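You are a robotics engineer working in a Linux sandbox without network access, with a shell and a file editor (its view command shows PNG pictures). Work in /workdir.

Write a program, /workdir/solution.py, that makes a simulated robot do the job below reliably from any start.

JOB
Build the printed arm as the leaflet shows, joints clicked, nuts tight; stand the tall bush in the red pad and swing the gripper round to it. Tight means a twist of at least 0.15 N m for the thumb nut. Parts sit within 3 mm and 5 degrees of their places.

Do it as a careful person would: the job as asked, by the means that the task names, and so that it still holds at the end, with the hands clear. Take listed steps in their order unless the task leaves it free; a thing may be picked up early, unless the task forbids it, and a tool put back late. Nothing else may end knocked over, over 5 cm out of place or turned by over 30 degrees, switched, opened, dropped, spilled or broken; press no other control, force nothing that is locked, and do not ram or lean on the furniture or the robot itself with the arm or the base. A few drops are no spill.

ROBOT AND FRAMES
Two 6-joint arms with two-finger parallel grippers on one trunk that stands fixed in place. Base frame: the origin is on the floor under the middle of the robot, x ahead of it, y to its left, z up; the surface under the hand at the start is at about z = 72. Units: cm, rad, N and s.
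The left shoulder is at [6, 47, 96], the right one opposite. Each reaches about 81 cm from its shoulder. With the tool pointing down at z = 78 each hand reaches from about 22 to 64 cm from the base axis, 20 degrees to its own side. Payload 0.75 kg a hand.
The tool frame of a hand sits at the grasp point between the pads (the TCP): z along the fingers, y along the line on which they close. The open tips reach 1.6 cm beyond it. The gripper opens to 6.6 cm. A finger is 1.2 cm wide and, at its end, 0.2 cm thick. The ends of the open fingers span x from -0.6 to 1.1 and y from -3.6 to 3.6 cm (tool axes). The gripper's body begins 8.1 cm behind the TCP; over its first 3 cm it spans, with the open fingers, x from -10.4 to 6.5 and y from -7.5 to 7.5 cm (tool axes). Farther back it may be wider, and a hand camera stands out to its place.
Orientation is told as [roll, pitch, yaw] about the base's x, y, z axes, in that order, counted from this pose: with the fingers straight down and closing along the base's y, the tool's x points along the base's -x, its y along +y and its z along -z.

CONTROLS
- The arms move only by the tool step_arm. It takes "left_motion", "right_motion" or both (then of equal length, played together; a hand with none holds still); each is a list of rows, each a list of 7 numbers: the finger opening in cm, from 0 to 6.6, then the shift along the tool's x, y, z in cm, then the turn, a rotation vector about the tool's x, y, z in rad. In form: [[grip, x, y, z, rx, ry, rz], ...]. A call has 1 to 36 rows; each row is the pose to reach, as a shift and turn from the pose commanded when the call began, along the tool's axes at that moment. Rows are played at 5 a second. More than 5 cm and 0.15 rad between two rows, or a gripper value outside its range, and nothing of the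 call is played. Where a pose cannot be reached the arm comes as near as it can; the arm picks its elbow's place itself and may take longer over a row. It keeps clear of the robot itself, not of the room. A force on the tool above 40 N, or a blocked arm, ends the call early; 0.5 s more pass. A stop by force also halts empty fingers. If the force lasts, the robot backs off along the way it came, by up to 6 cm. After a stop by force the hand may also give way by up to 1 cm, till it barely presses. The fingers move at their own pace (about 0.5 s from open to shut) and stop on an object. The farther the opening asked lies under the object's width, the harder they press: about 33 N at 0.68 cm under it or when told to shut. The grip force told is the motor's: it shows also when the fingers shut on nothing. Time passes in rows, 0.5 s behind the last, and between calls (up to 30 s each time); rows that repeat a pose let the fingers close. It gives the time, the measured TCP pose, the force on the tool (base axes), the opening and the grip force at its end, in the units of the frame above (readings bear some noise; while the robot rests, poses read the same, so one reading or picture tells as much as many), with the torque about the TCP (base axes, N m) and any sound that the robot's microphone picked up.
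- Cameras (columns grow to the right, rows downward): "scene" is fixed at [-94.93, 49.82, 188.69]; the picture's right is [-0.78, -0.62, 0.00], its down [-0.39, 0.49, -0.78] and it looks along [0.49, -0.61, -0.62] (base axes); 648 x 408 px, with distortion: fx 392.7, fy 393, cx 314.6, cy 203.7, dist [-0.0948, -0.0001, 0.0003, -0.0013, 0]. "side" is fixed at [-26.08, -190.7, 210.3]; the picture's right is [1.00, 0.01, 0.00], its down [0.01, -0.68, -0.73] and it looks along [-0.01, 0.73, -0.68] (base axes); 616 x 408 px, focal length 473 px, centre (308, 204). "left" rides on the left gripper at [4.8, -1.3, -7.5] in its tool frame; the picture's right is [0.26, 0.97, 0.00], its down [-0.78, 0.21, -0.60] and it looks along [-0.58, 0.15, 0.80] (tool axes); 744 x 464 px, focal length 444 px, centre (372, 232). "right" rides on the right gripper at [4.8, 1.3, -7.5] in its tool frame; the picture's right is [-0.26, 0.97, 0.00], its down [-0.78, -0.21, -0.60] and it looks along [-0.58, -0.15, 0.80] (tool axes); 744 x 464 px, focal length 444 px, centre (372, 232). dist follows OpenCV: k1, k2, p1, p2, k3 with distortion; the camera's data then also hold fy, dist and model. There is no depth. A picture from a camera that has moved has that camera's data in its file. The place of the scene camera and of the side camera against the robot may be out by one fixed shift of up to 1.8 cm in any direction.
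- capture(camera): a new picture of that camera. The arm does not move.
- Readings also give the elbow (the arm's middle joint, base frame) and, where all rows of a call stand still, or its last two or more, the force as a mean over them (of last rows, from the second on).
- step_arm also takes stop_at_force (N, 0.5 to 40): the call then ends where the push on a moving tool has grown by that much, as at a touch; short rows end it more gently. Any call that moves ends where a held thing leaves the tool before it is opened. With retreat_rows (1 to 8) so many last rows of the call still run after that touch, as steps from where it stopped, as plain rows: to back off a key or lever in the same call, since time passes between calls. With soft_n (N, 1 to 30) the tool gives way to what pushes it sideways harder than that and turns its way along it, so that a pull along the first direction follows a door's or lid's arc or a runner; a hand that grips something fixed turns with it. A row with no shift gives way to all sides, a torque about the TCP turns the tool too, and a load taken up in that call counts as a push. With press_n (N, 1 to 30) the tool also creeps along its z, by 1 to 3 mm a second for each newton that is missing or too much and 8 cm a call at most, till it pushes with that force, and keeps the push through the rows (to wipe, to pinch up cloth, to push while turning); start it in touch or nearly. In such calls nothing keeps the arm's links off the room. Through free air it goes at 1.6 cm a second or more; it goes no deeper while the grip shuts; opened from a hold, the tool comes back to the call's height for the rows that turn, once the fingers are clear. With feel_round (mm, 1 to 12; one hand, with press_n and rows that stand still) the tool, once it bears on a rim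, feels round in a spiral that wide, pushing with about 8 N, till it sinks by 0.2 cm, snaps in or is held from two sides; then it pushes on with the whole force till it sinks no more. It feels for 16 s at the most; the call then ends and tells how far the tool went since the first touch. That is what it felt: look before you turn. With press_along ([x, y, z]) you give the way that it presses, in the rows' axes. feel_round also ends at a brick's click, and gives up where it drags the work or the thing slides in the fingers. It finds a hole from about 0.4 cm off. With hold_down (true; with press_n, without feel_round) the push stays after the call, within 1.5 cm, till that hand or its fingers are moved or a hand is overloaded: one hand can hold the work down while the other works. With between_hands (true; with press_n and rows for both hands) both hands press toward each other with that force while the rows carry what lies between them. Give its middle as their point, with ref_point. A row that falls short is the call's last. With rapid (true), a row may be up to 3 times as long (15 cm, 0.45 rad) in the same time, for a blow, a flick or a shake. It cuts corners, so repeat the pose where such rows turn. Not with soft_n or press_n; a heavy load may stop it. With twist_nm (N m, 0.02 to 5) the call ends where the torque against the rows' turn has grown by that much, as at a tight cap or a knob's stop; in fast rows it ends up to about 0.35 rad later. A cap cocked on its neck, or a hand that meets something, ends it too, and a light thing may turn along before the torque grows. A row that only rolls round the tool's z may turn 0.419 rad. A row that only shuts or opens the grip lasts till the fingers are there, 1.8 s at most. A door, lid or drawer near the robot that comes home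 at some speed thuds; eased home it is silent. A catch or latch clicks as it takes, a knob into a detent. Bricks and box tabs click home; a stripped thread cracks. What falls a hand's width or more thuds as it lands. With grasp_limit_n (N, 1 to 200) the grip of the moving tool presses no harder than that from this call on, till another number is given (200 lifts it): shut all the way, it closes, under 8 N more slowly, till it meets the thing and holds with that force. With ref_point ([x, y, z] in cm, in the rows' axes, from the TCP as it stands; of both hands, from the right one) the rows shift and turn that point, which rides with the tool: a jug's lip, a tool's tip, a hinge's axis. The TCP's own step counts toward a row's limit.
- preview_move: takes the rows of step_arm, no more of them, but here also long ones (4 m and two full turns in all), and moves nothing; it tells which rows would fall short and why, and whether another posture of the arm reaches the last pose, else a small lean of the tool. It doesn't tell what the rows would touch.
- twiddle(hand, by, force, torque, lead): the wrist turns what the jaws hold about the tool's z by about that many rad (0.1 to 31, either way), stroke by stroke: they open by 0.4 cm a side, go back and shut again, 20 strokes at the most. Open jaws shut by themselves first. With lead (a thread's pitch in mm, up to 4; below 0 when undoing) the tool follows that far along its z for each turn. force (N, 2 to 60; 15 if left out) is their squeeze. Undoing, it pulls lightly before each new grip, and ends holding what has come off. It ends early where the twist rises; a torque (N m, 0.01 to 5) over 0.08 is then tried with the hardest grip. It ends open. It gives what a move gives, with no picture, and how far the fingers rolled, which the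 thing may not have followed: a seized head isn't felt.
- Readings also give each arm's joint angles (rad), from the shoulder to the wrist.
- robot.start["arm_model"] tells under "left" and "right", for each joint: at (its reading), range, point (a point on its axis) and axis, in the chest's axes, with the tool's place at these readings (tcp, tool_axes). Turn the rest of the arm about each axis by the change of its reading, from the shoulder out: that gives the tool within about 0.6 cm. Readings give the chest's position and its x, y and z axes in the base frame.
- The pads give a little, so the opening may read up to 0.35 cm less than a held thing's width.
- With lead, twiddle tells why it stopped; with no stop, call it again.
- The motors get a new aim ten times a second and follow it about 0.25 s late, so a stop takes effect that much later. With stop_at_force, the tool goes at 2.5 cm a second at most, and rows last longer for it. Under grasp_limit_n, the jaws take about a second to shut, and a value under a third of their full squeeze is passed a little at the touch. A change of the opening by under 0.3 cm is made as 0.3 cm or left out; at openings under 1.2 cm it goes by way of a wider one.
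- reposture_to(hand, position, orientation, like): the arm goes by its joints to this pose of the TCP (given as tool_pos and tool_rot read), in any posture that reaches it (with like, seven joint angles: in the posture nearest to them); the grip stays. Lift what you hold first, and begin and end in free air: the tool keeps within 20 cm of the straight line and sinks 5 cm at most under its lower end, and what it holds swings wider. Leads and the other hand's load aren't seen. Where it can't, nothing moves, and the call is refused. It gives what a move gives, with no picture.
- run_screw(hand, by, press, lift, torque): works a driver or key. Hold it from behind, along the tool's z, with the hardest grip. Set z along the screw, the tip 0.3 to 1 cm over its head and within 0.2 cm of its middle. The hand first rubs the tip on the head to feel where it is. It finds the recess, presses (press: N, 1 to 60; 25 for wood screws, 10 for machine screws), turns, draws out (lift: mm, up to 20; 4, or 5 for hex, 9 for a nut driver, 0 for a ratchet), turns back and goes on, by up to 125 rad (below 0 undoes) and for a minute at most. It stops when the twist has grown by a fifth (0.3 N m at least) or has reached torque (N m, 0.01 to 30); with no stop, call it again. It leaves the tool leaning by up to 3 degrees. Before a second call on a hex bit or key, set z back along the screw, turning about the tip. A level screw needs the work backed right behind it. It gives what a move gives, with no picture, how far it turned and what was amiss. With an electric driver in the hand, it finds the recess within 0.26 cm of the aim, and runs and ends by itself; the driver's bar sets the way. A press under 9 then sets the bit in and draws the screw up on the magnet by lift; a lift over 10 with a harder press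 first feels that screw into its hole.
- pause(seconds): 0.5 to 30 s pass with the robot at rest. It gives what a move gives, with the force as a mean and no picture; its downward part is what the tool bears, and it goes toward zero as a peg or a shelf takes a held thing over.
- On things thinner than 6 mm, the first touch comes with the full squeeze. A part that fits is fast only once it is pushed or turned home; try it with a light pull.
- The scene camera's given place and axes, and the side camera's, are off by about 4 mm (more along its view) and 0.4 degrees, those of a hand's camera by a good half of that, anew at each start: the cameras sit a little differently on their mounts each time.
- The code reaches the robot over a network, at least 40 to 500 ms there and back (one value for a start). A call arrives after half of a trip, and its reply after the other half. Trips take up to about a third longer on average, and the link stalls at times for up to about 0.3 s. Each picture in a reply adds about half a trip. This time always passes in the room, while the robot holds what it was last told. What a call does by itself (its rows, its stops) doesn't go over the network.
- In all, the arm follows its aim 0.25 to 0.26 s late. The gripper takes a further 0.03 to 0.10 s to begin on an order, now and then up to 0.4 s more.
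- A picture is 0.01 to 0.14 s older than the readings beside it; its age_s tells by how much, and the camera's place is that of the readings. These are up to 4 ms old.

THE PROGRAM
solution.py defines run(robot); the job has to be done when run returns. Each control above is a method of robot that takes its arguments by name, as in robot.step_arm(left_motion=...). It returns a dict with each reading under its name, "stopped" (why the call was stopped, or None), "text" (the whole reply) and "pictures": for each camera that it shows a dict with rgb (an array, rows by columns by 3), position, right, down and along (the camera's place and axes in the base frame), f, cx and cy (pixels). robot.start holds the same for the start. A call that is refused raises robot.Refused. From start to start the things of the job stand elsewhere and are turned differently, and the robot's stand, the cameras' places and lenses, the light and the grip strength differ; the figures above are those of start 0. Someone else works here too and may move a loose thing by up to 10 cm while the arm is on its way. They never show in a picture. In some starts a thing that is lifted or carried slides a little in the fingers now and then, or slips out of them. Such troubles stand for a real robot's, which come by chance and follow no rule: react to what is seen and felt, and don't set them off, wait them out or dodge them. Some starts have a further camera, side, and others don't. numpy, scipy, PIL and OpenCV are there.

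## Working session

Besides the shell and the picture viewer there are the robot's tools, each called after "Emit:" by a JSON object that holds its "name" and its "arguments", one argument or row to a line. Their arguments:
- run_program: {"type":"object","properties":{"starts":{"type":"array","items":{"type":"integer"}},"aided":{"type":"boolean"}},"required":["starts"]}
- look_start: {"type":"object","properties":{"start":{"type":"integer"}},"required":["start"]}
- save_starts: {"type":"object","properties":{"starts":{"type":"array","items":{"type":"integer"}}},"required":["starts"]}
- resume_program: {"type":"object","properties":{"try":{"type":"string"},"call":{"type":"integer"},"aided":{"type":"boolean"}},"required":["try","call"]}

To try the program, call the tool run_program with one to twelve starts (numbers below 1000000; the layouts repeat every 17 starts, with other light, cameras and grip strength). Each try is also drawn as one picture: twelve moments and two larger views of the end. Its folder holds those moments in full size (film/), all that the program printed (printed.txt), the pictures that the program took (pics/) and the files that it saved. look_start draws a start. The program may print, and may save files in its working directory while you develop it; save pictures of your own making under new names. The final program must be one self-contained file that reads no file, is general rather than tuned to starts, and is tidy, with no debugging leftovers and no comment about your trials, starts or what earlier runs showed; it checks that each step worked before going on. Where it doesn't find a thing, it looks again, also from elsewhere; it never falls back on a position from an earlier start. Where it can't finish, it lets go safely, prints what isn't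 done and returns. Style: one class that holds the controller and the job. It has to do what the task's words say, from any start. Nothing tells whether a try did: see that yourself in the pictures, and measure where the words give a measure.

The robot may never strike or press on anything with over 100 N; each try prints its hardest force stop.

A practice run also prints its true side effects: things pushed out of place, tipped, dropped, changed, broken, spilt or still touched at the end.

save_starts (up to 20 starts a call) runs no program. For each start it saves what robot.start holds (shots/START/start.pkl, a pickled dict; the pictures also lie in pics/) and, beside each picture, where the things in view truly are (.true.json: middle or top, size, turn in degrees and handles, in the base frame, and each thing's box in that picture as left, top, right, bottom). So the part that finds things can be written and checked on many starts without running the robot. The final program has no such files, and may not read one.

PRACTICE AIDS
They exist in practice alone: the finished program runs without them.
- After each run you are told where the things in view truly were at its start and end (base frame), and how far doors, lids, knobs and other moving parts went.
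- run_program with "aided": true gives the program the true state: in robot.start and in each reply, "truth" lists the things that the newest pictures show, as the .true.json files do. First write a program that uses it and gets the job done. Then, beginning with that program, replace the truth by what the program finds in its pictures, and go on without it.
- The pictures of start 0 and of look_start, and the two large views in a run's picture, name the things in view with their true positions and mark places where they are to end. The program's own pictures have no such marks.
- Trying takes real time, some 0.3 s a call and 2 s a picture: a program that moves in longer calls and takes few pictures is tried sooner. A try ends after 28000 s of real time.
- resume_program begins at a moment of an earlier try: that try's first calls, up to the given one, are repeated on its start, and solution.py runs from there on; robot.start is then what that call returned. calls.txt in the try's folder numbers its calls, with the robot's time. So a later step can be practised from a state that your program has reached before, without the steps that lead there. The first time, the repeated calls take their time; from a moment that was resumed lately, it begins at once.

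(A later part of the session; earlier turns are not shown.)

```bash
cd /workdir && wc -l src/*.py dev/harness.py dev/main.py && cat src/p1.py src/p2.py
```

```text
   469 src/p1.py
   312 src/p2.py
   289 src/p3.py
   225 src/p4.py
   192 src/p5.py
   479 src/p6.py
    75 dev/harness.py
    24 dev/main.py
  2065 total
"""Build the printed arm, stand the bush in the red pad and swing the gripper round to it.

Units are cm, rad and N. A pose is a 4x4 matrix; a twist is a shift and a turn, six numbers.
One Kalman filter holds the poses of all things and the errors of both arms. It is fed by
matching the edges of solid models in the pictures of the two hand cameras.
"""
from functools import lru_cache
from itertools import product
from types import SimpleNamespace as Record

import cv2
import numpy as np
from numpy.linalg import norm
from scipy.linalg import block_diag
from scipy.ndimage import binary_fill_holes
from scipy.optimize import lsq_linear
from scipy.spatial import ConvexHull
from scipy.spatial.transform import Rotation

X, Y, Z = np.eye(3)
HERE = np.eye(4)
PI = np.pi
TABLE = 72.0
OPEN = 6.6
OTHER = {"left": "right", "right": "left"}


# ------------------------------------------------------------------ rigid motions

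def turn(vector):
    pose = np.eye(4)
    pose[:3, :3] = cv2.Rodrigues(np.asarray(vector, float))[0]
    return pose


def shift(x=0.0, y=0.0, z=0.0):
    pose = np.eye(4)
    pose[:3, 3] = x, y, z
    return pose


def frame(x, y, z, origin):
    pose = shift(*origin)
    pose[:3, :3] = Rotation.from_matrix(np.array([x, y, z]).T).as_matrix()
    return pose


def inverse(pose):
    return np.linalg.inv(pose)


def carry(pose, points):
    """Points moved by one pose, or by each of a stack of poses."""
    origin = pose[..., None, :3, 3] if pose.ndim > 2 else pose[:3, 3]
    return np.asarray(points, float) @ np.swapaxes(pose[..., :3, :3], -1, -2) + origin


def pose_of(twist):
    return shift(*twist[:3]) @ turn(twist[3:])


def twist_of(pose):
    return np.r_[pose[:3, 3], Rotation.from_matrix(pose[:3, :3]).as_rotvec()]


def adjoint(pose):
    """The matrix that takes a twist in a pose's own axes to the frame that the pose counts from."""
    axes = pose[:3, :3]
    return np.block([[axes, np.cross(pose[:3, 3], axes.T).T], [np.zeros((3, 3)), axes]])


def blend(first, last, share):
    return first @ pose_of(share * twist_of(inverse(first) @ last))


def bearing(vector):
    return np.arctan2(vector[1], vector[0])


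def wrap(angle):
    return (angle + PI) % (2 * PI) - PI


def unit(vectors):
    return vectors / (norm(vectors, axis=-1, keepdims=True) + 1e-12)


def thin(items, most):
    """At most so many of the items, evenly picked."""
    return items if len(items) <= most else items[np.linspace(0, len(items) - 1, most).astype(int)]


# ------------------------------------------------------------------ solids

def rounded(*circles):
    """The outline round circles (x, y, radius) that are given anticlockwise."""
    circles = np.array(circles, float)
    gap = np.roll(circles, -1, 0) - circles
    normal = np.arctan2(gap[:, 1], gap[:, 0]) - np.arccos(-gap[:, 2] / np.hypot(gap[:, 0], gap[:, 1]))
    points = []
    for (x, y, radius), start, end in zip(circles, np.roll(normal, 1), normal):
        span = (end - start) % (2 * PI)
        angles = start + np.linspace(0, span, int(span / 0.27) + 2 if radius else 1)
        points += [(x + radius * np.cos(a), y + radius * np.sin(a)) for a in angles]
    return np.array(points)


def box(x0, x1, y0, y1, r=0.0):
    return rounded((x1 - r, y0 + r, r), (x1 - r, y1 - r, r), (x0 + r, y1 - r, r), (x0 + r, y0 + r, r))


def disc(x, y, radius, flat=None):
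    """A circle; with flat, a D that is cut off so far above its middle."""
    if flat is None:
        angles = np.arange(20) * PI / 10
    else:
        cut = np.arccos(flat / radius)
        angles = PI / 2 + np.linspace(cut, 2 * PI - cut, 16)
    return np.c_[x + radius * np.cos(angles), y + radius * np.sin(angles)]


def block(xs, ys, zs):
    return list(product(xs, ys, zs))


def spread(start, end, spacing):
    count = max(1, round(norm(end - start) / spacing))
    return start + (np.arange(count)[:, None] + 0.5) / count * (end - start)


def edge(start, end, first, second, smooth=False, pose=HERE):
    """Rows along an edge: point, direction, the normals of its two faces, and whether it is smooth."""
    start, end = carry(pose, [start, end])
    points = spread(start, end, 0.17)
    rest = np.r_[unit(end - start), pose[:3, :3] @ first, pose[:3, :3] @ second, smooth]
    return np.c_[points, np.tile(rest, (len(points), 1))]


def sides(outline, level):
    """The start, end and outward normal of each side of an outline that lies at a level."""
    ring = np.c_[outline, np.full(len(outline), level)]
    ahead = np.roll(ring, -1, 0)
    return ring, ahead, np.cross(unit(ahead - ring), Z)


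def solid(prisms=(), holes=(), plain=(), hulls=(), marks=()):
    """A rigid body of convex pieces.

    prisms are (outline, bottom, top[, pose]); their edges are looked for in pictures, and so are
    the rims of holes (outline, level, side) and the marks (start, end, normal). plain prisms and
    hulls (lists of corners) only take up room.
    """
    pieces, edges = [np.array(corners, float) for corners in hulls], [np.zeros((0, 13))]
    for number, (outline, bottom, top, *pose) in enumerate([*prisms, *plain]):
        pose = pose[0] if pose else HERE
        (low, low_next, normals), (high, high_next, _) = sides(outline, bottom), sides(outline, top)
        pieces.append(carry(pose, np.r_[low, high]))
        for i, normal in enumerate(normals if number < len(prisms) else ()):
            edges += [edge(low[i], low_next[i], -Z, normal, False, pose),
                      edge(high[i], high_next[i], Z, normal, False, pose),
                      edge(low[i], high[i], normals[i - 1], normal, normals[i - 1] @ normal > 0.9, pose)]
    planes, skin = [], []
    for corners in pieces:
        hull = ConvexHull(corners)
        planes.append(hull.equations[np.unique(hull.equations.round(4) + 0.0, axis=0, return_index=True)[1]])
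        pairs = {tuple(sorted(pair)) for a, b, c in hull.simplices for pair in ((a, b), (b, c), (a, c))}
        skin += [corners] + [spread(corners[a], corners[b], 0.3) for a, b in sorted(pairs)]
    corners, skin = np.concatenate(pieces), np.concatenate(skin)
    centre = (corners.min(0) + corners.max(0)) / 2
    radius = norm(corners - centre, axis=1).max()
    grid = np.floor(skin / np.clip(radius / 12, 0.3, 1.0))
    body = Record(pieces=pieces, corners=corners, centre=centre, radius=radius, planes=np.concatenate(planes),
                  starts=np.cumsum([0] + [len(p) for p in planes[:-1]]),
                  skin=skin[np.unique(grid, axis=0, return_index=True)[1]])
    edges = np.concatenate(edges)
    rims = [edge(a, b, side * Z, side * Z) for outline, level, side in holes for a, b, _ in zip(*sides(outline, level))]
    lines = [edge(a, b, normal, normal) for a, b, normal in marks]
    body.edges = np.concatenate([edges[real_edges(body, edges)], *rims, *lines])
    return body


def real_edges(body, edges):
    """False for the seams between pieces and for edges that are buried."""
    point, first, second = edges[:, :3], 0.03 * edges[:, 6:9], 0.03 * edges[:, 9:12]
    square = (np.abs(np.sum(first * second, 1)) < 2e-4)[:, None]
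    steps = first - second * square, second - first * square, first + second
    a, b, c = (distance(body, point + step) < -1e-3 for step in steps)
    return ~(a | b) | (c & (a != b))


def distance(body, points):
    """A lower bound of each point's distance from a body; below zero inside it."""
    heights = points @ body.planes[:, :3].T + body.planes[:, 3]
    return np.maximum.reduceat(heights, body.starts, axis=-1).min(-1)


def gaps(first, poses, second, enough):
    """The room between two bodies for a stack of poses of the first in the second's frame."""
    room = np.full(len(poses), float(enough))
    for body, other, placed in ((first, second, poses), (second, first, inverse(poses))):
        near = np.flatnonzero(distance(other, carry(placed, [body.centre])[:, 0]) < body.radius + enough)
        points = carry(placed[near], body.skin)
        low, high = other.corners.min(0) - enough, other.corners.max(0) + enough
        which, index = np.nonzero(np.all((points > low) & (points < high), -1))
        np.minimum.at(room, near[which], distance(other, points[which, index]))
    return room


def hides(body, points, eye, margin=0.0):
    """Whether a body stands between the eye and each point; all count in the body's frame."""
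    hidden = np.zeros(len(points), bool)
    sight = unit(points - eye)
    near = np.flatnonzero(norm(np.cross(sight, body.centre - eye), axis=1) < body.radius + margin)
    height = points[near] @ body.planes[:, :3].T + body.planes[:, 3] - margin
    rise = body.planes[:, :3] @ eye + body.planes[:, 3] - margin - height
    crossing = -height / np.where(np.abs(rise) < 1e-9, 1e-9, rise)
    enter = np.maximum.reduceat(np.where(rise < 0, crossing, -np.inf), body.starts, axis=1)
    leave = np.minimum.reduceat(np.where(rise >= 0, crossing, np.inf), body.starts, axis=1)
    least = 0.06 / norm(eye - points[near], axis=1, keepdims=True)
    hidden[near] = np.any(np.maximum(enter, least) < np.minimum(leave, 1), 1)
    return hidden


def outline_from(body, eye, most):
    """The edge rows of a body that show from a point in its frame."""
    edges = body.edges
    sight = unit(eye - edges[:, :3])
    first, second = np.sum(sight * edges[:, 6:9], 1) > 0, np.sum(sight * edges[:, 9:12], 1) > 0
    facing = np.where(edges[:, 12] > 0, first != second, first | second)
    edges = thin(edges[facing & (np.abs(np.sum(sight * edges[:, 3:6], 1)) < 0.95)], most)
    return edges[~hides(body, edges[:, :3] + 0.008 * (edges[:, 6:9] + edges[:, 9:12]), eye)]


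# ------------------------------------------------------------------ pictures

FEWEST = 15
HUES = {"table": (0, 0), "cream": (0.26, 0), "grey": (0.22, 0.18), "blue": (-0.22, 0.7),
        "orange": (0.8, -0.58), "brass": (0.42, -0.95), "red": (1.3, 0.15), "olive": (0.1, -0.7)}


def view_of(picture):
    """A picture made ready for matching: its edges, and its colours judged against the table's."""
    smooth = cv2.GaussianBlur(np.asarray(picture["rgb"], np.float32), (0, 0), 0.9)
    gx, gy = (cv2.Scharr(smooth, cv2.CV_32F, *order, scale=1 / 32) for order in ((1, 0), (0, 1)))
    tensor = np.dstack([np.einsum("ijk,ijk->ij", a, b) for a, b in ((gx, gx), (gx, gy), (gy, gy))])
    return Record(smooth=smooth, tensor=tensor, fields={}, colours=None, focus=picture["f"],
                  grain=max(0.6, float(np.sqrt(np.median(tensor[::3, ::3, 0] + tensor[::3, ::3, 2])))),
                  centre=np.array([picture["cx"], picture["cy"]]) - 0.5, size=np.array(smooth.shape[1::-1]),
                  told=frame(picture["right"], picture["down"], picture["along"], picture["position"]))


def colours_of(view):
    """A mask for each colour that the parts have."""
    if view.colours is None:
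        light = view.smooth + 4
        hue = np.log(light[..., ::2] / light[..., 1:2])
        green = np.all(np.abs(hue - [-0.25, -0.17]) < [0.14, 0.14], -1) & (light[..., 1] > 50)
        enough = green.sum() > 3000
        hue -= np.median(hue[green], 0) if enough else np.float32([-0.23, -0.16])
        level = np.median(light[..., 1][green]) if enough else 135
        nearest = np.argmin([(hue[..., 0] - a) ** 2 + (hue[..., 1] - b) ** 2 for a, b in HUES.values()], 0)
        masks = {name: nearest == number for number, name in enumerate(HUES)}
        dull = masks["table"] | masks["grey"] | masks["cream"]
        masks["black"] = (masks["grey"] & (light[..., 1] < 0.7 * level)) | (dull & (light[..., 1] < 0.3 * level))
        masks["cream"] |= light[..., 0] > 240
        masks["brass"] |= masks["olive"]
        masks["metal"] = masks["grey"] | masks["black"] | masks["brass"] | (dull & (light[..., 0] > 1.25 * level))
        masks["grey"] = (masks["grey"] & (light[..., 1] > 0.35 * level)) | (light[..., 2] > 240)
        view.colours = masks
    return view.colours


def project(view, points):
    """The pixels of points that are given in the camera's frame."""
    return view.centre + view.focus * points[..., :2] / np.maximum(points[..., 2:], 0.1)


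def within(view, pixels, border=3):
    return np.all((pixels > border) & (pixels < view.size - 1 - border), -1)


def sample(view, image, pixels, *layer):
    column, row = np.moveaxis(np.clip(pixels + 0.5, 0, view.size - 1).astype(int), -1, 0)
    return image[(*layer, row, column)]


def contrast(view, tensor, nx, ny):
    """How steep the picture is across a normal, and how clearly that is an edge (0 to 1)."""
    across = np.maximum(tensor[..., 0] * nx * nx + 2 * tensor[..., 1] * nx * ny + tensor[..., 2] * ny * ny, 0)
    along = np.maximum(tensor[..., 0] + tensor[..., 2] - across, 0)
    strength = np.maximum(np.sqrt(across) - 1.5 * np.sqrt(along) - 1.2 * view.grain, 0)
    return np.sqrt(across), strength / (strength + 3 * view.grain + 2)


def nearness(view, pixels, normals, reach=1):
    """For each pixel, whether an edge with about that normal runs within reach (0 to 1)."""
    if 0 not in view.fields:
        view.fields[0] = [contrast(view, view.tensor, float(np.cos(a)), float(np.sin(a)))[1] for a in np.arange(8) * PI / 8]
    if reach not in view.fields:
        patch = np.ones((2 * reach + 1, 2 * reach + 1))
        view.fields[reach] = np.array([cv2.GaussianBlur(cv2.dilate(a, patch), (0, 0), 0.5 + reach) for a in view.fields[0]])
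    layer = np.round(np.arctan2(normals[..., 1], normals[..., 0]) * 8 / PI).astype(int) % 8
    return sample(view, view.fields[reach], pixels, layer)


def match(view, pixels, normals, blur):
    """For each edge point, how far off along its normal the picture's edge is, and a weight."""
    steps = np.arange(-int(2.5 * blur) - 2, int(2.5 * blur) + 3.0)
    places = (pixels[:, None] + steps[:, None] * normals[:, None]).astype(np.float32)
    tensor = cv2.remap(view.tensor, places, None, cv2.INTER_LINEAR, borderMode=cv2.BORDER_REPLICATE)
    steep, clear = contrast(view, tensor, normals[:, :1], normals[:, 1:])
    before, here, after = steep[:, :-2], steep[:, 1:-1], steep[:, 2:]
    peak = (here >= before) & (here > after)
    offsets = steps[1:-1] + peak * 0.5 * (before - after) / np.minimum(before - 2 * here + after, -1e-6)
    likely = peak * clear[:, 1:-1] * np.exp(-0.5 * (offsets / blur) ** 2)
    best = np.argmax(likely, 1)[:, None]
    return np.take_along_axis(offsets, best, 1)[:, 0], np.take_along_axis(likely, best, 1)[:, 0]


def edge_terms(view, pose, edges):
    """Pixels and normals of the edges of a body at a pose in the camera's frame, and how far
    each would move along its normal for a twist of the body in its own axes."""
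    points = carry(pose, edges[:, :3])
    plane = np.cross(points, edges[:, 3:6] @ pose[:3, :3].T)
    plane /= norm(plane[:, :2], axis=1, keepdims=True) + 1e-9
    pull = (plane * view.focus / np.maximum(points[:, 2:], 1)) @ pose[:3, :3]
< truncated lines 337-521 >
...ts):
    return chain(shoulder, joints)[-1][0]


def jacobian(shoulder, joints):
    """The twist in the base frame for a turn of each joint, as columns."""
    frames = [pose[0] for pose in chain(shoulder, joints)]
    axes = [pose[:3, column] for pose, column in zip(frames, (2, 1, 1, 2, 1, 2))]
    return np.array([np.r_[np.cross(pose[:3, 3], axis), axis] for pose, axis in zip(frames, axes)]).T


def levers(shoulder, joints):
    """How hard the hand's weight pulls on each joint, from -1 to 1."""
    columns = jacobian(shoulder, joints)
    middle = carry(forward(shoulder, joints), -10 * Z)
    return (columns[2] + np.cross(columns[3:].T, middle)[:, 2]) / [60, 60, 40, 10, 10, 10]


def tool_reading(reply, hand):
    pose = shift(*reply[hand + "_tool_pos"])
    pose[:3, :3] = Rotation.from_euler("xyz", reply[hand + "_tool_rot"]).as_matrix() * [-1, 1, -1]
    return pose


def joint_reading(reply, hand):
    side = -1 if hand == "left" else 1
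    return np.delete(reply[hand + "_joint angles"], 2) * [side, 1, 1, side, 1, side]


def densify(corners, step):
    """Joint angles along straight lines through corners."""
    corners = np.array(corners)
    legs = [np.linspace(a, b, 2 + int(norm((b - a) * TRAVEL) / step))[1:] for a, b in zip(corners, corners[1:])]
    return np.concatenate([corners[:1], *legs])


def backward(shoulder, pose, like=None):
    """The joint angles for a pose of the tool, with the wrist bent the way it is in like."""
    x, y, z = pose[:3, 3] - HAND * pose[:3, 2] - shoulder
    span = np.clip(norm([x, y, z]), 10, UPPER_ARM + FOREARM - 1e-3)
    lean, waist = np.arctan2(np.hypot(x, y), z), np.arctan2(y, x)
    upper = lean - np.arccos((UPPER_ARM ** 2 + span ** 2 - FOREARM ** 2) / (2 * UPPER_ARM * span))
    fore = lean + np.arccos((FOREARM ** 2 + span ** 2 - UPPER_ARM ** 2) / (2 * FOREARM * span))
    rest = (turn(waist * Z) @ turn(fore * Y))[:3, :3].T @ pose[:3, :3]
    wrist = np.array([bearing(rest[:, 2]), np.arccos(np.clip(rest[2, 2], -1, 1)), np.arctan2(rest[2, 1], -rest[2, 0])])
    if like is not None:
        both = [like[3:] + wrap(angles - like[3:]) for angles in (wrist, wrist * [1, -1, 1] + [PI, 0, PI])]
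        wrist = min(both, key=lambda angles: norm(angles - like[3:]))
    return np.r_[waist, upper - ELBOW_SET, fore - upper + ELBOW_SET, wrist]


def along(shoulder, poses, like):
    """The joint angles for a path of poses that starts near like."""
    path = [like]
    for pose in poses:
        path.append(backward(shoulder, pose, path[-1]))
    return np.array(path[1:])


def slack(joints):
    """How far the nearest joint is from its limit, from full stretch or from a straight wrist."""
    return min(np.min(joints - LOWEST), np.min(HIGHEST - joints))


def pointing(azimuth, tilt, roll=0.0):
    """The tool's axes when it leans from straight down toward an azimuth; unrolled, the camera is below."""
    return turn(azimuth * Z) @ turn((PI - tilt) * Y) @ turn(roll * Z)


def parked(hand):
    side = 1 if hand == "left" else -1
    return shift(36, 30 * side, 104) @ pointing(-0.5 * side, 0.35)


@lru_cache(maxsize=None)
def jaws(opening):
    both = [np.array([1, side, 1]) for side in (1, -1)]
    lines = [(*(np.add(line, Y * opening / 2) * mirror), -Z) for line in JAW_LINES for mirror in both]
    return solid(hulls=[np.add(hull, Y * opening / 2) * mirror for hull in JAW_HULLS for mirror in both], marks=lines)


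@lru_cache(maxsize=None)
def palm(hand):
    side = 1.3 if hand == "right" else -1.3
    bracket = [(x, y, z) for x, z in ((-9, -9.4), (-10.6, -11.8), (-6, -15), (-2, -14.6), (-2, -12)) for y in (-3, 3)]
    return solid(hulls=[block((-2.4, 2.4), (-7.5, 7.5), (-10.4, -7.9)), block((-3.2, 3.2), (-3.2, 3.2), (-20, -10)),
                        block((2.4, 6.5), (side - 1.2, side + 1.2), (-9.5, -7.2)), bracket])


# ------------------------------------------------------------------ the things

SNAP = 25
ON_TABLE = np.array([1.5, 1.5, 0.02, 0.003, 0.003, 0.3])
GOOD = 0.3
FRONT = turn(X * PI / 2)
PAD = (7.13, -11.71)


def pegs(level):
    return [(disc(-0.9, 0, 0.5), level, level + 1.13), (disc(1.0, 0, 0.35), level, level + 1.13)]


def link(root, end, x, y, peg):
    return solid([(rounded((0, 0, root), (x, y, end)), 0, 1.2), (disc(x, y, 0.49, 0.31), 1.2, peg)],
                 [(disc(0, 0, 0.525, 0.33), level, side) for level, side in ((1.2, 1), (0, -1))])


def bracket_walls():
    spans = [((1.9, 3.1), (-2.6, -2.0), 5.4), ((1.9, 3.1), (-1.44, 2.6), 5.4),
             ((2.55, 3.1), (-2.0, -1.44), 5.4), ((1.9, 2.55), (-2.0, -1.44), 3.6)]
    return [(box(*sorted(np.multiply(xs, side)), *ys), 0, top) for xs, ys, top in spans for side in (1, -1)]


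def kind(body, colours, count=1, rests=(HERE,), round_=False, sighted=0.95, filled=0.85, bare=0.85, score=0.48):
    """A sort of thing: its colour (or points for each of its colours), the ways in which it can
    rest on the table, and the share of it that has to be in sight for it to be recognised."""
    if isinstance(colours, str):
        inner = np.concatenate([0.65 * piece + 0.35 * piece.mean(0) for piece in body.pieces if np.ptp(piece, axis=0).min() > 0.9])
        colours = {colours: thin(inner, 24)}
    colours = {colour: np.array(points, float) for colour, points in colours.items()}
    return Record(body=body, colours=colours, spot=next(iter(colours.values())).mean(0),
                  step=np.clip(body.radius / 20, 0.25, 1.0), count=count, rests=rests, round=round_, sighted=sighted, filled=filled, bare=bare, score=score)


def kind_of(name):
    return name.rstrip(" 12")


CORNERS = list(product((-7.5, 4.6), (-2.8, 2.8)))
NUT = solid([(disc(0, 0, 1.07), 0.4, 1.4), (disc(0, 0, 0.8), 0, 0.4)], [(disc(0, 0, 0.32), 1.4, 1)])
KINDS = {
    "stand": kind(solid(
        [(box(-9, 6, -3.85, 3.85), -1.53, -1), (box(-9, 6, -3.85, 3.85), -11.95, -11.43),
         (disc(*PAD, 1.9), -11.6, -11.17), (rounded((*PAD, 2.2), (4.67, -3.18, 1.24)), -11.95, -11.6),
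         (disc(0, 0, 1.72), -8.9, -4.35)],
        [(disc(*PAD, 1.165), -11.17, 1)] + [(disc(x, y, 0.41), -0.95, 1) for x, y in CORNERS],
        [(disc(0, 0, 1.85), -4.35, -1.53)] + [(disc(x, y, 0.8), -11.43, -1.53) for x, y in CORNERS]),
        {"red": np.c_[disc(*PAD, 1.55)[::2], np.full(10, -11.17)],
         "metal": [(6.3, -8.7, -11.6), (5.6, -6, -11.6), *block((-6, -2, 3), (-2, 2), [-1])]},
        rests=[shift(z=11.95)], sighted=0.6, bare=0.55, score=0.45),
    "hub": kind(solid(
        [(rounded((3.7, 0, 1), (0, 0, 2.3), (-3.7, 0, 1), (0, -1e-4, 2.3)), -0.82, 0.1),
         (disc(3.7, 0, 0.25), 0.1, 2.2), (disc(-3.7, 0, 0.25), 0.1, 2.2), (disc(0, -1.75, 0.25), 0.1, 0.97)]),
        {"metal": block((-2, 2), (-0.5, 0.5), [0])}, score=0.35),
    "leaflet": kind(solid(
        hulls=[block((-18.8, 18.8), (0, 18.7), [0]) + block((-18.8, 18.8), [13], [26.6])],
        marks=[((-18.8, 0, 0), (18.8, 0, 0), -Y)] + [((x, 0, 0), (x, 6.5, 13.3), -Y) for x in (-18.8, 18.8)]),
        {"table": block(np.linspace(-16, 16, 9), [-1], [0]), "grey": block(np.linspace(-17.5, 17.5, 11), [0.3], [0.6])},
        sighted=0.15, bare=0.7, score=0.65),
    "foot": kind(solid(
        [(box(-4.85, 4.85, -2.26, 2.26, 1.3), 0, 1.2), *pegs(1.2)],
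        [(hole, level, side) for hole in (disc(3.7, 0, 0.335), disc(-3.7, 0, 0.335), disc(0, -1.75, 0.3))
         for level, side in ((1.2, 1), (0, -1))]), "cream"),
    "column": kind(solid(
        [(box(-1.9, 1.9, -1.2, 1.2), 0, 8), *pegs(8)], [(disc(-0.9, 0, 0.53), 0, -1), (disc(1, 0, 0.38), 0, -1)]), "cream"),
    "bracket": kind(solid(
        [(box(-1.9, 1.9, -2.6, 2.6), 0, 1.76), *bracket_walls(),
         (disc(2.5, 0.42, 0.25), 5.4, 7.25), (disc(-2.5, 0.42, 0.25), 5.4, 7.25)],
        [(disc(-0.9, -0.57, 0.53), 0, -1), (disc(1, -0.57, 0.38), 0, -1)]), "cream", score=0.43),
    "motor": kind(solid(
        [(disc(0, 0, 1.85), -2.85, 0, FRONT), (disc(0, 0, 1.72), -6.83, -2.85, FRONT),
         (box(-2.5, 2.5, 0.1, 1.85), 0, 0.5, FRONT), (box(-1.85, 1.85, -1.8, 0.1), 0, 0.5, FRONT),
         (disc(0, 0, 0.79), 0.5, 1.49, FRONT), (disc(0, 0, 0.49, 0.31), 1.49, 2.58, FRONT)]),
        {"brass": block((-0.3, 0.3), [-1.2], [0.3]), "metal": block((-1, 1), (1, 3.5, 6), [0])},
        rests=[shift(z=1.88) @ turn(-0.025 * X)], filled=0.65, score=0.4),
    "clamp": kind(solid(
        [(box(-3.4, 3.4, -1.09, 1.09, 0.6), 0, 1)],
        [(disc(x, 0, 0.365), level, side) for x in (2.5, -2.5) for level, side in ((1, 1), (0, -1))]), "blue"),
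    "brass nut": kind(NUT, "brass", 2, round_=True, score=0.45),
    "black nut": kind(NUT, "black", 2, round_=True, score=0.42),
    "upper arm": kind(link(2.0, 1.4, 9.5, -2, 3.12), "cream"),
    "forearm": kind(link(1.5, 1.2, 2.5, -12.2, 2.2), "cream"),
    "cap": kind(solid([(disc(0, 0, 1.2), 0, 1.32)]), "blue", round_=True),
    "body": kind(solid(
        [(rounded((0, 0, 1.2), (-2.5, -1.4, 0.39), (-2.5, -2.6, 0.39), (2.5, -2.6, 0.39), (2.5, -1.4, 0.39)), 0, 1.2),
         (disc(2.1, -2, 0.39, 0.2), 1.2, 2.22), (disc(-2.1, -2, 0.39, 0.2), 1.2, 2.22)],
        [(disc(0, 0, 0.525, 0.33), level, side) for level, side in ((1.2, 1), (0, -1))]), "orange"),
    "finger": kind(solid(
        [(rounded((0, 0, 0.79), (-0.2, -6.24, 0.15), (0.2, -6.24, 0.15)), 0, 1.2)],
        [(disc(0, 0, 0.43, 0.235), level, side) for level, side in ((1.2, 1), (0, -1))]), "black", 2),
    "bush": kind(solid([(disc(0, 0, 1.055), 0, 3.58)], [(disc(0, 0, 0.615), 3.58, 1)]), "grey", round_=True),
}
HUB_START, HUB_RANGE = turn(0.262 * Z), 1.31

# Where a thing can be gripped: x, y, the height of the fingertips' lowest corner, the direction in
# which the jaws close (None: any), the width, a cost, and a turn of the whole grip about the y axis.
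HANDLES = {
    "foot": [(0, 0, 0.25, PI / 2, 4.52, 0), (-0.9, 0, 1.4, None, 1.0, 2)],
    "column": [(0, 0, 5.6, PI / 2, 2.4, 0), (0, 0, 5.6, 0, 3.8, 0.2), (-0.9, 0, 8.2, None, 1.0, 3),
               (0, 0, 3.4, 0, 3.8, 3), (0, 0, 3.4, PI / 2, 2.4, 3)],
    "bracket": [(0, 0, 0.3, PI / 2, 5.2, 0), (2.5, 0, 3.6, 0, 1.2, 2), (-2.5, 0, 3.6, 0, 1.2, 2),
                (2.5, 0.42, 5.9, None, 0.5, 4), (-2.5, 0.42, 5.9, None, 0.5, 4)],
    "motor": [(0, 1.9, -0.9, 0, 3.7, 3, n * PI / 4) for n in range(8)] + [(0, y, -0.9, 0, 3.44, 3, a) for y in (3.45, 3.9) for a in (-0.3, 0, 0.3)]
    + [(0, 6.1, -0.9, 0, 3.44, 0, a) for a in (-1.57, -1.3, 1.3, 1.57)],
    "clamp": [(0, 0, 0.18, PI / 2, 2.18, 0)] + [(x, 0, low, PI / 2, 2.18, 4) for x in (-2.4, 2.4) for low in (0.18, 0.6)],
    "brass nut": [(0, 0, 0.4, None, 2.14, 0)],
    "black nut": [(0, 0, 0.4, None, 2.14, 0)],
    "upper arm": [(0, 0, 0.2, 1.363, 4.0, 0), (9.5, -2, 1.6, None, 0.9, 4)],
    "forearm": [(0, 0, 0.45, 0.202, 3.0, 0)],
    "cap": [(0, 0, 0.45, None, 2.4, 0)],
    "body": [(0, -0.9, 0.45, PI / 2, 4.2, 0), (0, -2, 0.3, 0, 5.78, 3)],
    "finger": [(0, 0, 0.45, 0, 1.58, 0)],
    "bush": [(0, 0, 1.8, None, 2.11, 0)],
}

# The leaflet's steps: a part, what it goes on, its seat there, how far above the seat it comes free,
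# the hardest push that it gets, and the heights and directions in which it is slid over sharp ledges.
STEPS = [Record(kind=kind_, parent=parent, seat=seat, free=free, push=push, ledges=ledges) for kind_, parent, seat, free, push, *ledges in [
    ("foot", "hub", shift(0, 0, 0.2), 2.15, 10),
    ("brass nut", "foot", shift(3.7, 0, 1.2), 1.15, 5),
    ("brass nut", "foot", shift(-3.7, 0, 1.2), 1.15, 5),
    ("column", "foot", shift(0, 0, 1.2), 1.3, SNAP),
    ("bracket", "column", shift(0, 0.57, 8), 1.3, SNAP),
    ("motor", "bracket", shift(0, -1.47, 3.6), 3.7, 10, (3.6, X), (1.7, -Y)),
    ("clamp", "bracket", shift(0, 0.42, 5.45), 1.95, 10),
    ("black nut", "bracket", shift(2.5, 0.42, 6.45), 0.95, 5),
    ("black nut", "bracket", shift(-2.5, 0.42, 6.45), 0.95, 5),
    ("upper arm", "motor", shift(0, -1.5, 0) @ FRONT, 1.2, SNAP),
    ("forearm", "upper arm", shift(9.5, -2, 1.2), 2.1, SNAP),
    ("cap", "upper arm", shift(9.5, -2, 2.4), 0.9, SNAP),
    ("body", "forearm", shift(2.5, -12.2, 1.2), 1.2, SNAP),
    ("finger", "body", shift(2.1, -2, 1.2), 1.2, SNAP),
    ("finger", "body", shift(-2.1, -2, 1.2), 1.2, SNAP),
    ("bush", "stand", shift(*PAD, -11.6), 0.45, 2),
]]
PINCH = np.array([0.34, 0, 1.1])


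def pinching(point, azimuth, tilt, roll=0.0, low=0.45):
    """The tool's pose for a grip in which the fingertips' lowest corner is so far above a point."""
    return shift(*point) @ shift(z=low + 0.5 * (np.cos(tilt) + np.sin(tilt))) @ pointing(azimuth, tilt, roll) @ shift(*-PINCH)


@lru_cache(maxsize=None)
def grasps_of(kind_):
    """The ways to hold a thing, each with the tool's pose in the thing's frame."""
    body, found = KINDS[kind_].body, []
    for x, y, low, closing, width, cost, *rolled in HANDLES[kind_]:
        azimuths = np.arange(18) * PI / 9 if closing is None else (closing + PI / 2, closing - PI / 2)
        ways = list(product(azimuths, np.radians([0, 10, 20, 28, 35, 42, 48, 55, 62, 70, 80]), (0, PI)))
        poses = turn(sum(rolled) * Y) @ np.array([pinching((x, y, 0), *way, low) for way in ways])
        clear = gaps(jaws(round(width + 0.3, 1)), poses, body, 0.1) > 0.06
        clear &= np.minimum(gaps(palm("left"), poses, body, 0.7), gaps(palm("right"), poses, body, 0.7)) > 0.6
        found += [Record(pose=pose, width=width, cost=cost, tilt=tilt, roll=roll, opening=min(OPEN, width + 1.4))
                  for pose, (_, tilt, roll), good in zip(poses, ways, clear) if good]
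    return found


def apart(lefts, rights):
    """For each pair of grasps of the left and of the right hand, the room that the two have to spare."""
    room = np.full((len(lefts), len(rights)), np.inf)
    for (n, left), (width, opening) in product(enumerate(lefts), {(right.width, right.opening) for right in rights}):
        alike = [m for m, right in enumerate(rights) if right.width == width]
        poses = inverse(left.pose) @ np.array([rights[m].pose for m in alike])
        pairs = [(jaws(opening), jaws(left.opening), 0.25), (jaws(width), jaws(left.width), 0.25), (palm("right"), palm("left"), 3),
                 (jaws(opening), palm("left"), 1.5), (palm("right"), jaws(left.opening), 1.5)]
        room[n, alike] = np.min([gaps(first, poses, second, least + 1) - least for first, second, least in pairs], 0)
    return room


def twins(kind_):
    """The turns after which a thing looks the same."""
    count = 18 if KINDS[kind_].round else 2 if kind_ == "clamp" else 1
    return [turn(2 * PI * n / count * Z) for n in range(count)]


NAMES = [f"{name} {n + 1}" if sort.count > 1 else name for name, sort in KINDS.items() for n in range(sort.count)]
# The spots on the table that the left camera surveys, with the hand's azimuth and tilt; the right mirrors them.
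SURVEY = [(44, 3, 0.3, 0.1), (33, 8, 0, -0.1), (33, 26, 0, -0.1), (48, 28, 0, 0), (50, 16, 0, 0.05), (60, 14, 0.6, 0.15)]
APPROACH, HOVER, REGRASP = 6.0, 2.0, 3.0
THREAD, PITCH, TWIST, LEAN, DRAG, NUT_OPENING = 0.62, 0.08, 0.13, 25.0, 0.35, 3.0
```

```bash
cd /workdir && sed -n 335,469p src/p1.py; sed -n 1,55p src/p2.py
```

```text
    weighted = rates.T * weights * 2 / (1 + len(edges) / 60)
    middle = carry(pose, edges[:, :3].mean(0))
    axes = adjoint(inverse(pose) @ shift(*middle))
    floor = axes * np.square([0.01, 0.01, 0.003 * middle[2], 0.004, 0.004, 0.002]) @ axes.T
    weighted = np.linalg.solve(np.eye(6) + weighted @ rates @ floor, weighted)
    return weighted @ rates, weighted


def evidence(view, pose, edges, blur):
    """What a picture says of a twist of a body: information, pull, and how well the edges fit."""
    pixels, normals, rates = edge_terms(view, pose, edges)
    offsets, weights = match(view, pixels, normals, blur)
    info, pulling = information(pose, edges, rates, weights / blur ** 2)
    return info, pulling @ offsets, weights.mean()


def anchored(doubt, pose, point, sigma):
    """What is left of the doubt in a body's pose when it is known where a point of it shows."""
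    sight = unit(carry(pose, point))
    across = (np.eye(3) - np.outer(sight, sight)) @ pose[:3, :3] @ adjoint(shift(*-point))[:3]
    return doubt - doubt @ across.T @ np.linalg.solve(across @ doubt @ across.T + sigma ** 2 * np.eye(3), across @ doubt)


def best_twist(view, pose, edges, doubt):
    """Searches the three ways in which a body's outline is most in doubt."""
    pixels, normals, rates = edge_terms(view, pose, edges)
    values, vectors = np.linalg.eigh(doubt)
    root = vectors * np.sqrt(np.maximum(values, 0))
    _, sizes, ways = np.linalg.svd(rates @ root / np.sqrt(len(rates)), full_matrices=False)
    reach = 1 if sizes[0] < 10 else 3
    counts = np.minimum(np.ceil(3 * sizes[:3] / (1 + 0.8 * reach)), [30, 24, 5]).astype(int)
    grid = np.array(np.meshgrid(*[np.linspace(-3, 3, 2 * n + 1) for n in counts])).reshape(3, -1).T
    grid = grid[norm(grid, axis=1) < 3.3]
    flows = [project(view, carry(pose @ pose_of(0.01 * root @ way), edges[:, :3])) - pixels for way in ways[:3]]
    moved = np.float32(pixels) + np.tensordot(np.float32(grid), 100 * np.float32(flows), 1)
    merit = np.where(within(view, moved), nearness(view, moved, normals, reach), 0.2).mean(1)
    return root @ ways[:3].T @ grid[np.argmax(merit - 0.008 * np.sum(grid ** 2, 1))]


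def fit(view, pose, shown, doubt):
    """Fits a body to a picture, from a pose in the camera's frame that is in doubt by a covariance.

    shown gives the body's visible edges for a pose. The result holds the fitted pose, what the
    picture says of a twist from there, and a score from 0 to 1.
    """
    edges, twist = shown(pose), np.zeros(6)
    if len(edges) < FEWEST:
        return None
    rates = edge_terms(view, pose, edges)[2]
    scatter = np.sqrt(np.mean(np.sum(rates @ doubt * rates, 1)))
    if scatter > 1.5:
        twist = best_twist(view, pose, thin(edges, 90), doubt)
    for blur in (7, 5, 4, 3.5, 2.5, 2, 1.5, 1.2, 1, 1)[0 if scatter > 25 else 1 if scatter > 8 else 4:]:
        if blur in (4, 2.5, 1.2):
            edges = shown(pose @ pose_of(twist))
            if len(edges) < FEWEST:
                return None
        info, pull, _ = evidence(view, pose @ pose_of(twist), edges, blur)
        twist = doubt @ np.linalg.solve(np.eye(6) + info @ doubt, pull + info @ twist)
    info, pull, score = evidence(view, pose @ pose_of(twist), edges, 1)
    return Record(pose=pose @ pose_of(twist), info=info, pull=pull, score=score, edges=edges, scatter=scatter,
                  surprise=np.sqrt(twist @ np.linalg.solve(doubt + 1e-10 * np.eye(6), twist)))


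def tint(view, kind, poses):
    """For a stack of poses in the camera's frame: the share of a thing that is in sight, and the
    share of that which has the right colour (of its worst colour)."""
    shares, sighted = [], []
    for colour, points in kind.colours.items():
        pixels = project(view, carry(poses, points))
        sighted.append(within(view, pixels) & sample(view, view.free, pixels))
        right = sighted[-1] & sample(view, colours_of(view)[colour], pixels)
        shares.append((right.sum(1) + 0.5) / (sighted[-1].sum(1) + 0.5))
    return np.concatenate(sighted, 1).mean(1), np.min(shares, 0)


def guesses(view, camera, kind, rest, most=6):
    """Poses on the table at which a thing of a kind may rest, by colour first and then by edges."""
    step, colour = kind.step, next(iter(kind.colours))
    spot, inward = carry(rest, kind.spot), inverse(camera)
    ground = np.dstack(np.meshgrid(np.arange(18, 85, step), np.arange(-55, 55, step), TABLE + spot[2])).reshape(-1, 3)
    pixels = project(view, carry(inward, ground))
    mask = binary_fill_holes(cv2.medianBlur(np.uint8(colours_of(view)[colour] & view.free & view.unclaimed), 5))
    ground = ground[within(view, pixels) & sample(view, mask, pixels) & (unit(ground - camera[:3, 3])[:, 2] < -0.55)]
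    found = []
    for yaw in [0] if kind.round else np.linspace(0, 2 * PI, int(2 * PI * kind.body.radius / step / 1.5), endpoint=False):
        poses = np.tile(turn(yaw * Z) @ shift(*-spot) @ rest, (len(ground), 1, 1))
        poses[:, :3, 3] += ground
        poses = inward @ poses
        sighted, right = tint(view, kind, poses)
        passed = (sighted >= max(0.65, kind.sighted - 0.1)) & (right > 0.72)
        poses, right = poses[passed], right[passed]
        cells = np.floor(poses[:, :3, 3] / 8) @ [1, 100, 10000]
        for cell in np.unique(cells):
            group = poses[cells == cell]
            middle = group[len(group) // 2]
            edges = outline_from(kind.body, inverse(middle)[:3, 3], 90)
            if len(edges) < FEWEST:
                continue
            pixels = project(view, carry(group, edges[:, :3]))
            near = nearness(view, pixels, edge_terms(view, middle, edges)[1], 1 if step < 0.45 else 3)
            merit = np.where(within(view, pixels) & sample(view, view.free, pixels), near, 0.25).mean(1)
            merit *= right[cells == cell]
            found += [(merit[i], group[i]) for i in np.argsort(-merit)[:4 if kind.round else 1]]
    best = []
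    for _, pose in sorted(found, key=lambda guess: -guess[0]):
        corners = carry(pose, kind.body.corners)
        if len(best) < most and all(norm(corners - carry(p, kind.body.corners), axis=1).max() > 4 * step for p in best):
            best.append(pose)
    return best


def silhouette(view, body, pose):
    drawn = np.zeros(view.size[::-1], np.uint8)
    for corners in body.pieces:
        points = carry(pose, corners)
        if points[:, 2].min() > 0.5:
            cv2.fillConvexPoly(drawn, cv2.convexHull(np.int32(project(view, points).round())), 1)
    return drawn


def grown(drawn, margin):
    return cv2.dilate(drawn, np.ones((2 * margin + 1, 2 * margin + 1))) > 0


def stands_out(view, kind, pose):
    """Three shares: of a thing in clear sight, of its silhouette in its colours, and of bare table round it."""
    drawn, masks = silhouette(view, kind.body, pose), colours_of(view)
    inside = ~grown(1 - drawn, 2) & view.free
    ring = grown(drawn, 5) & ~grown(drawn, 2)
    bare = ring & view.free & view.unclaimed
    coloured = np.any([masks[colour] for colour in kind.colours], 0)
    framed = within(view, project(view, carry(pose, kind.body.skin))).mean()
    return (framed * view.free[ring].sum() / (ring.sum() + 1), coloured[inside].sum() / (inside.sum() + 5),
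            masks["table"][bare].sum() / (bare.sum() + 20))
# ------------------------------------------------------------------ the robot

UPPER_ARM, FOREARM, HAND, ELBOW_SET = 30.594, 30.0, 19.97, 0.1974
TIP = np.array([0.34, 0.0, 1.61])
LOWEST = np.array([-2.9, -1.7, 0.42, -2.95, 0.2, -2.95])
HIGHEST = np.array([2.9, 1.21, 3.0, 2.95, 2.1, 2.95])
ARM_ERRORS = np.r_[np.full(6, 0.035), 0, 0.025, 0.025, 0.02, 0.02, 0]
WANDER = np.array([0.2, 0.2, 0.2, 0.01, 0.01, 0.01])
MOUNT = np.array([0.14, 0.14, 0.3, 0.004, 0.004, 0.004])
FRICTION = np.array([0.0025, 0.012, 0.007, 0.0015, 0.002, 0.002])
STIFFNESS = np.array([7500, 28000, 28000, 4500, 8000, 1000])
DROOP = np.array([0, -0.008, -0.003, 0, -0.004, 0])
STRETCHED = np.array([0, 0.9, 1, 0, 1, 0])
BENDS = np.array([0, 0, 1, 0, 1, 0])
TRAVEL = np.array([1, 1, 1, 0.6, 0.6, 0.6])
JAW_HULLS = [block((-0.15, 0.83), (0, 0.25), [1.61]) + block((-2.25, 2.05), (0.56, 2.72), [-4.3]),
             block((-2.25, 2.3), (0.5, 2.7), [-4.3]) + block((-2.9, 2.8), (0.5, 2.9), (-5.2, -8.1))]
JAW_LINES = [((-0.14, 0, 1.614), (0.83, 0, 1.614)), ((-0.14, 0, 1.614), (-1.784, 0.441, -3)),
             ((0.83, 0.25, 1.614), (1.778, 2.179, -3))]
PLATFORM = solid(hulls=[block((10, 21), (-64, 64), (74, 84))])
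LINK = solid(hulls=[block((-3.2, 3.2), (-3.2, 3.2), (-FOREARM, 3.2))])


def spins(angles, axis):
    poses = np.tile(HERE, (len(angles), 1, 1))
    poses[:, :3, :3] = Rotation.from_rotvec(np.outer(angles, axis)).as_matrix()
    return poses


def chain(shoulder, joints):
    """For a stack of joint angles, the frames behind each of the six joints, and the tool's."""
    q = np.atleast_2d(joints).T
    waist = shift(*shoulder) @ spins(q[0], Z)
    upper = waist @ spins(q[1] + ELBOW_SET, Y)
    elbow = upper @ shift(z=UPPER_ARM) @ spins(q[2] - ELBOW_SET, Y)
    fore = elbow @ shift(z=FOREARM) @ spins(q[3], Z)
    wrist = fore @ spins(q[4], Y)
    hand = wrist @ spins(q[5], Z)
    return waist, upper, elbow, fore, wrist, hand, hand @ shift(z=HAND)


def forward(shoulder, joints):
    return chain(shoulder, joints)[-1][0]


def jacobian(shoulder, joints):
    """The twist in the base frame for a turn of each joint, as columns."""
    frames = [pose[0] for pose in chain(shoulder, joints)]
    axes = [pose[:3, column] for pose, column in zip(frames, (2, 1, 1, 2, 1, 2))]
    return np.array([np.r_[np.cross(pose[:3, 3], axis), axis] for pose, axis in zip(frames, axes)]).T


def levers(shoulder, joints):
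    """How hard the hand's weight pulls on each joint, from -1 to 1."""
    columns = jacobian(shoulder, joints)
```

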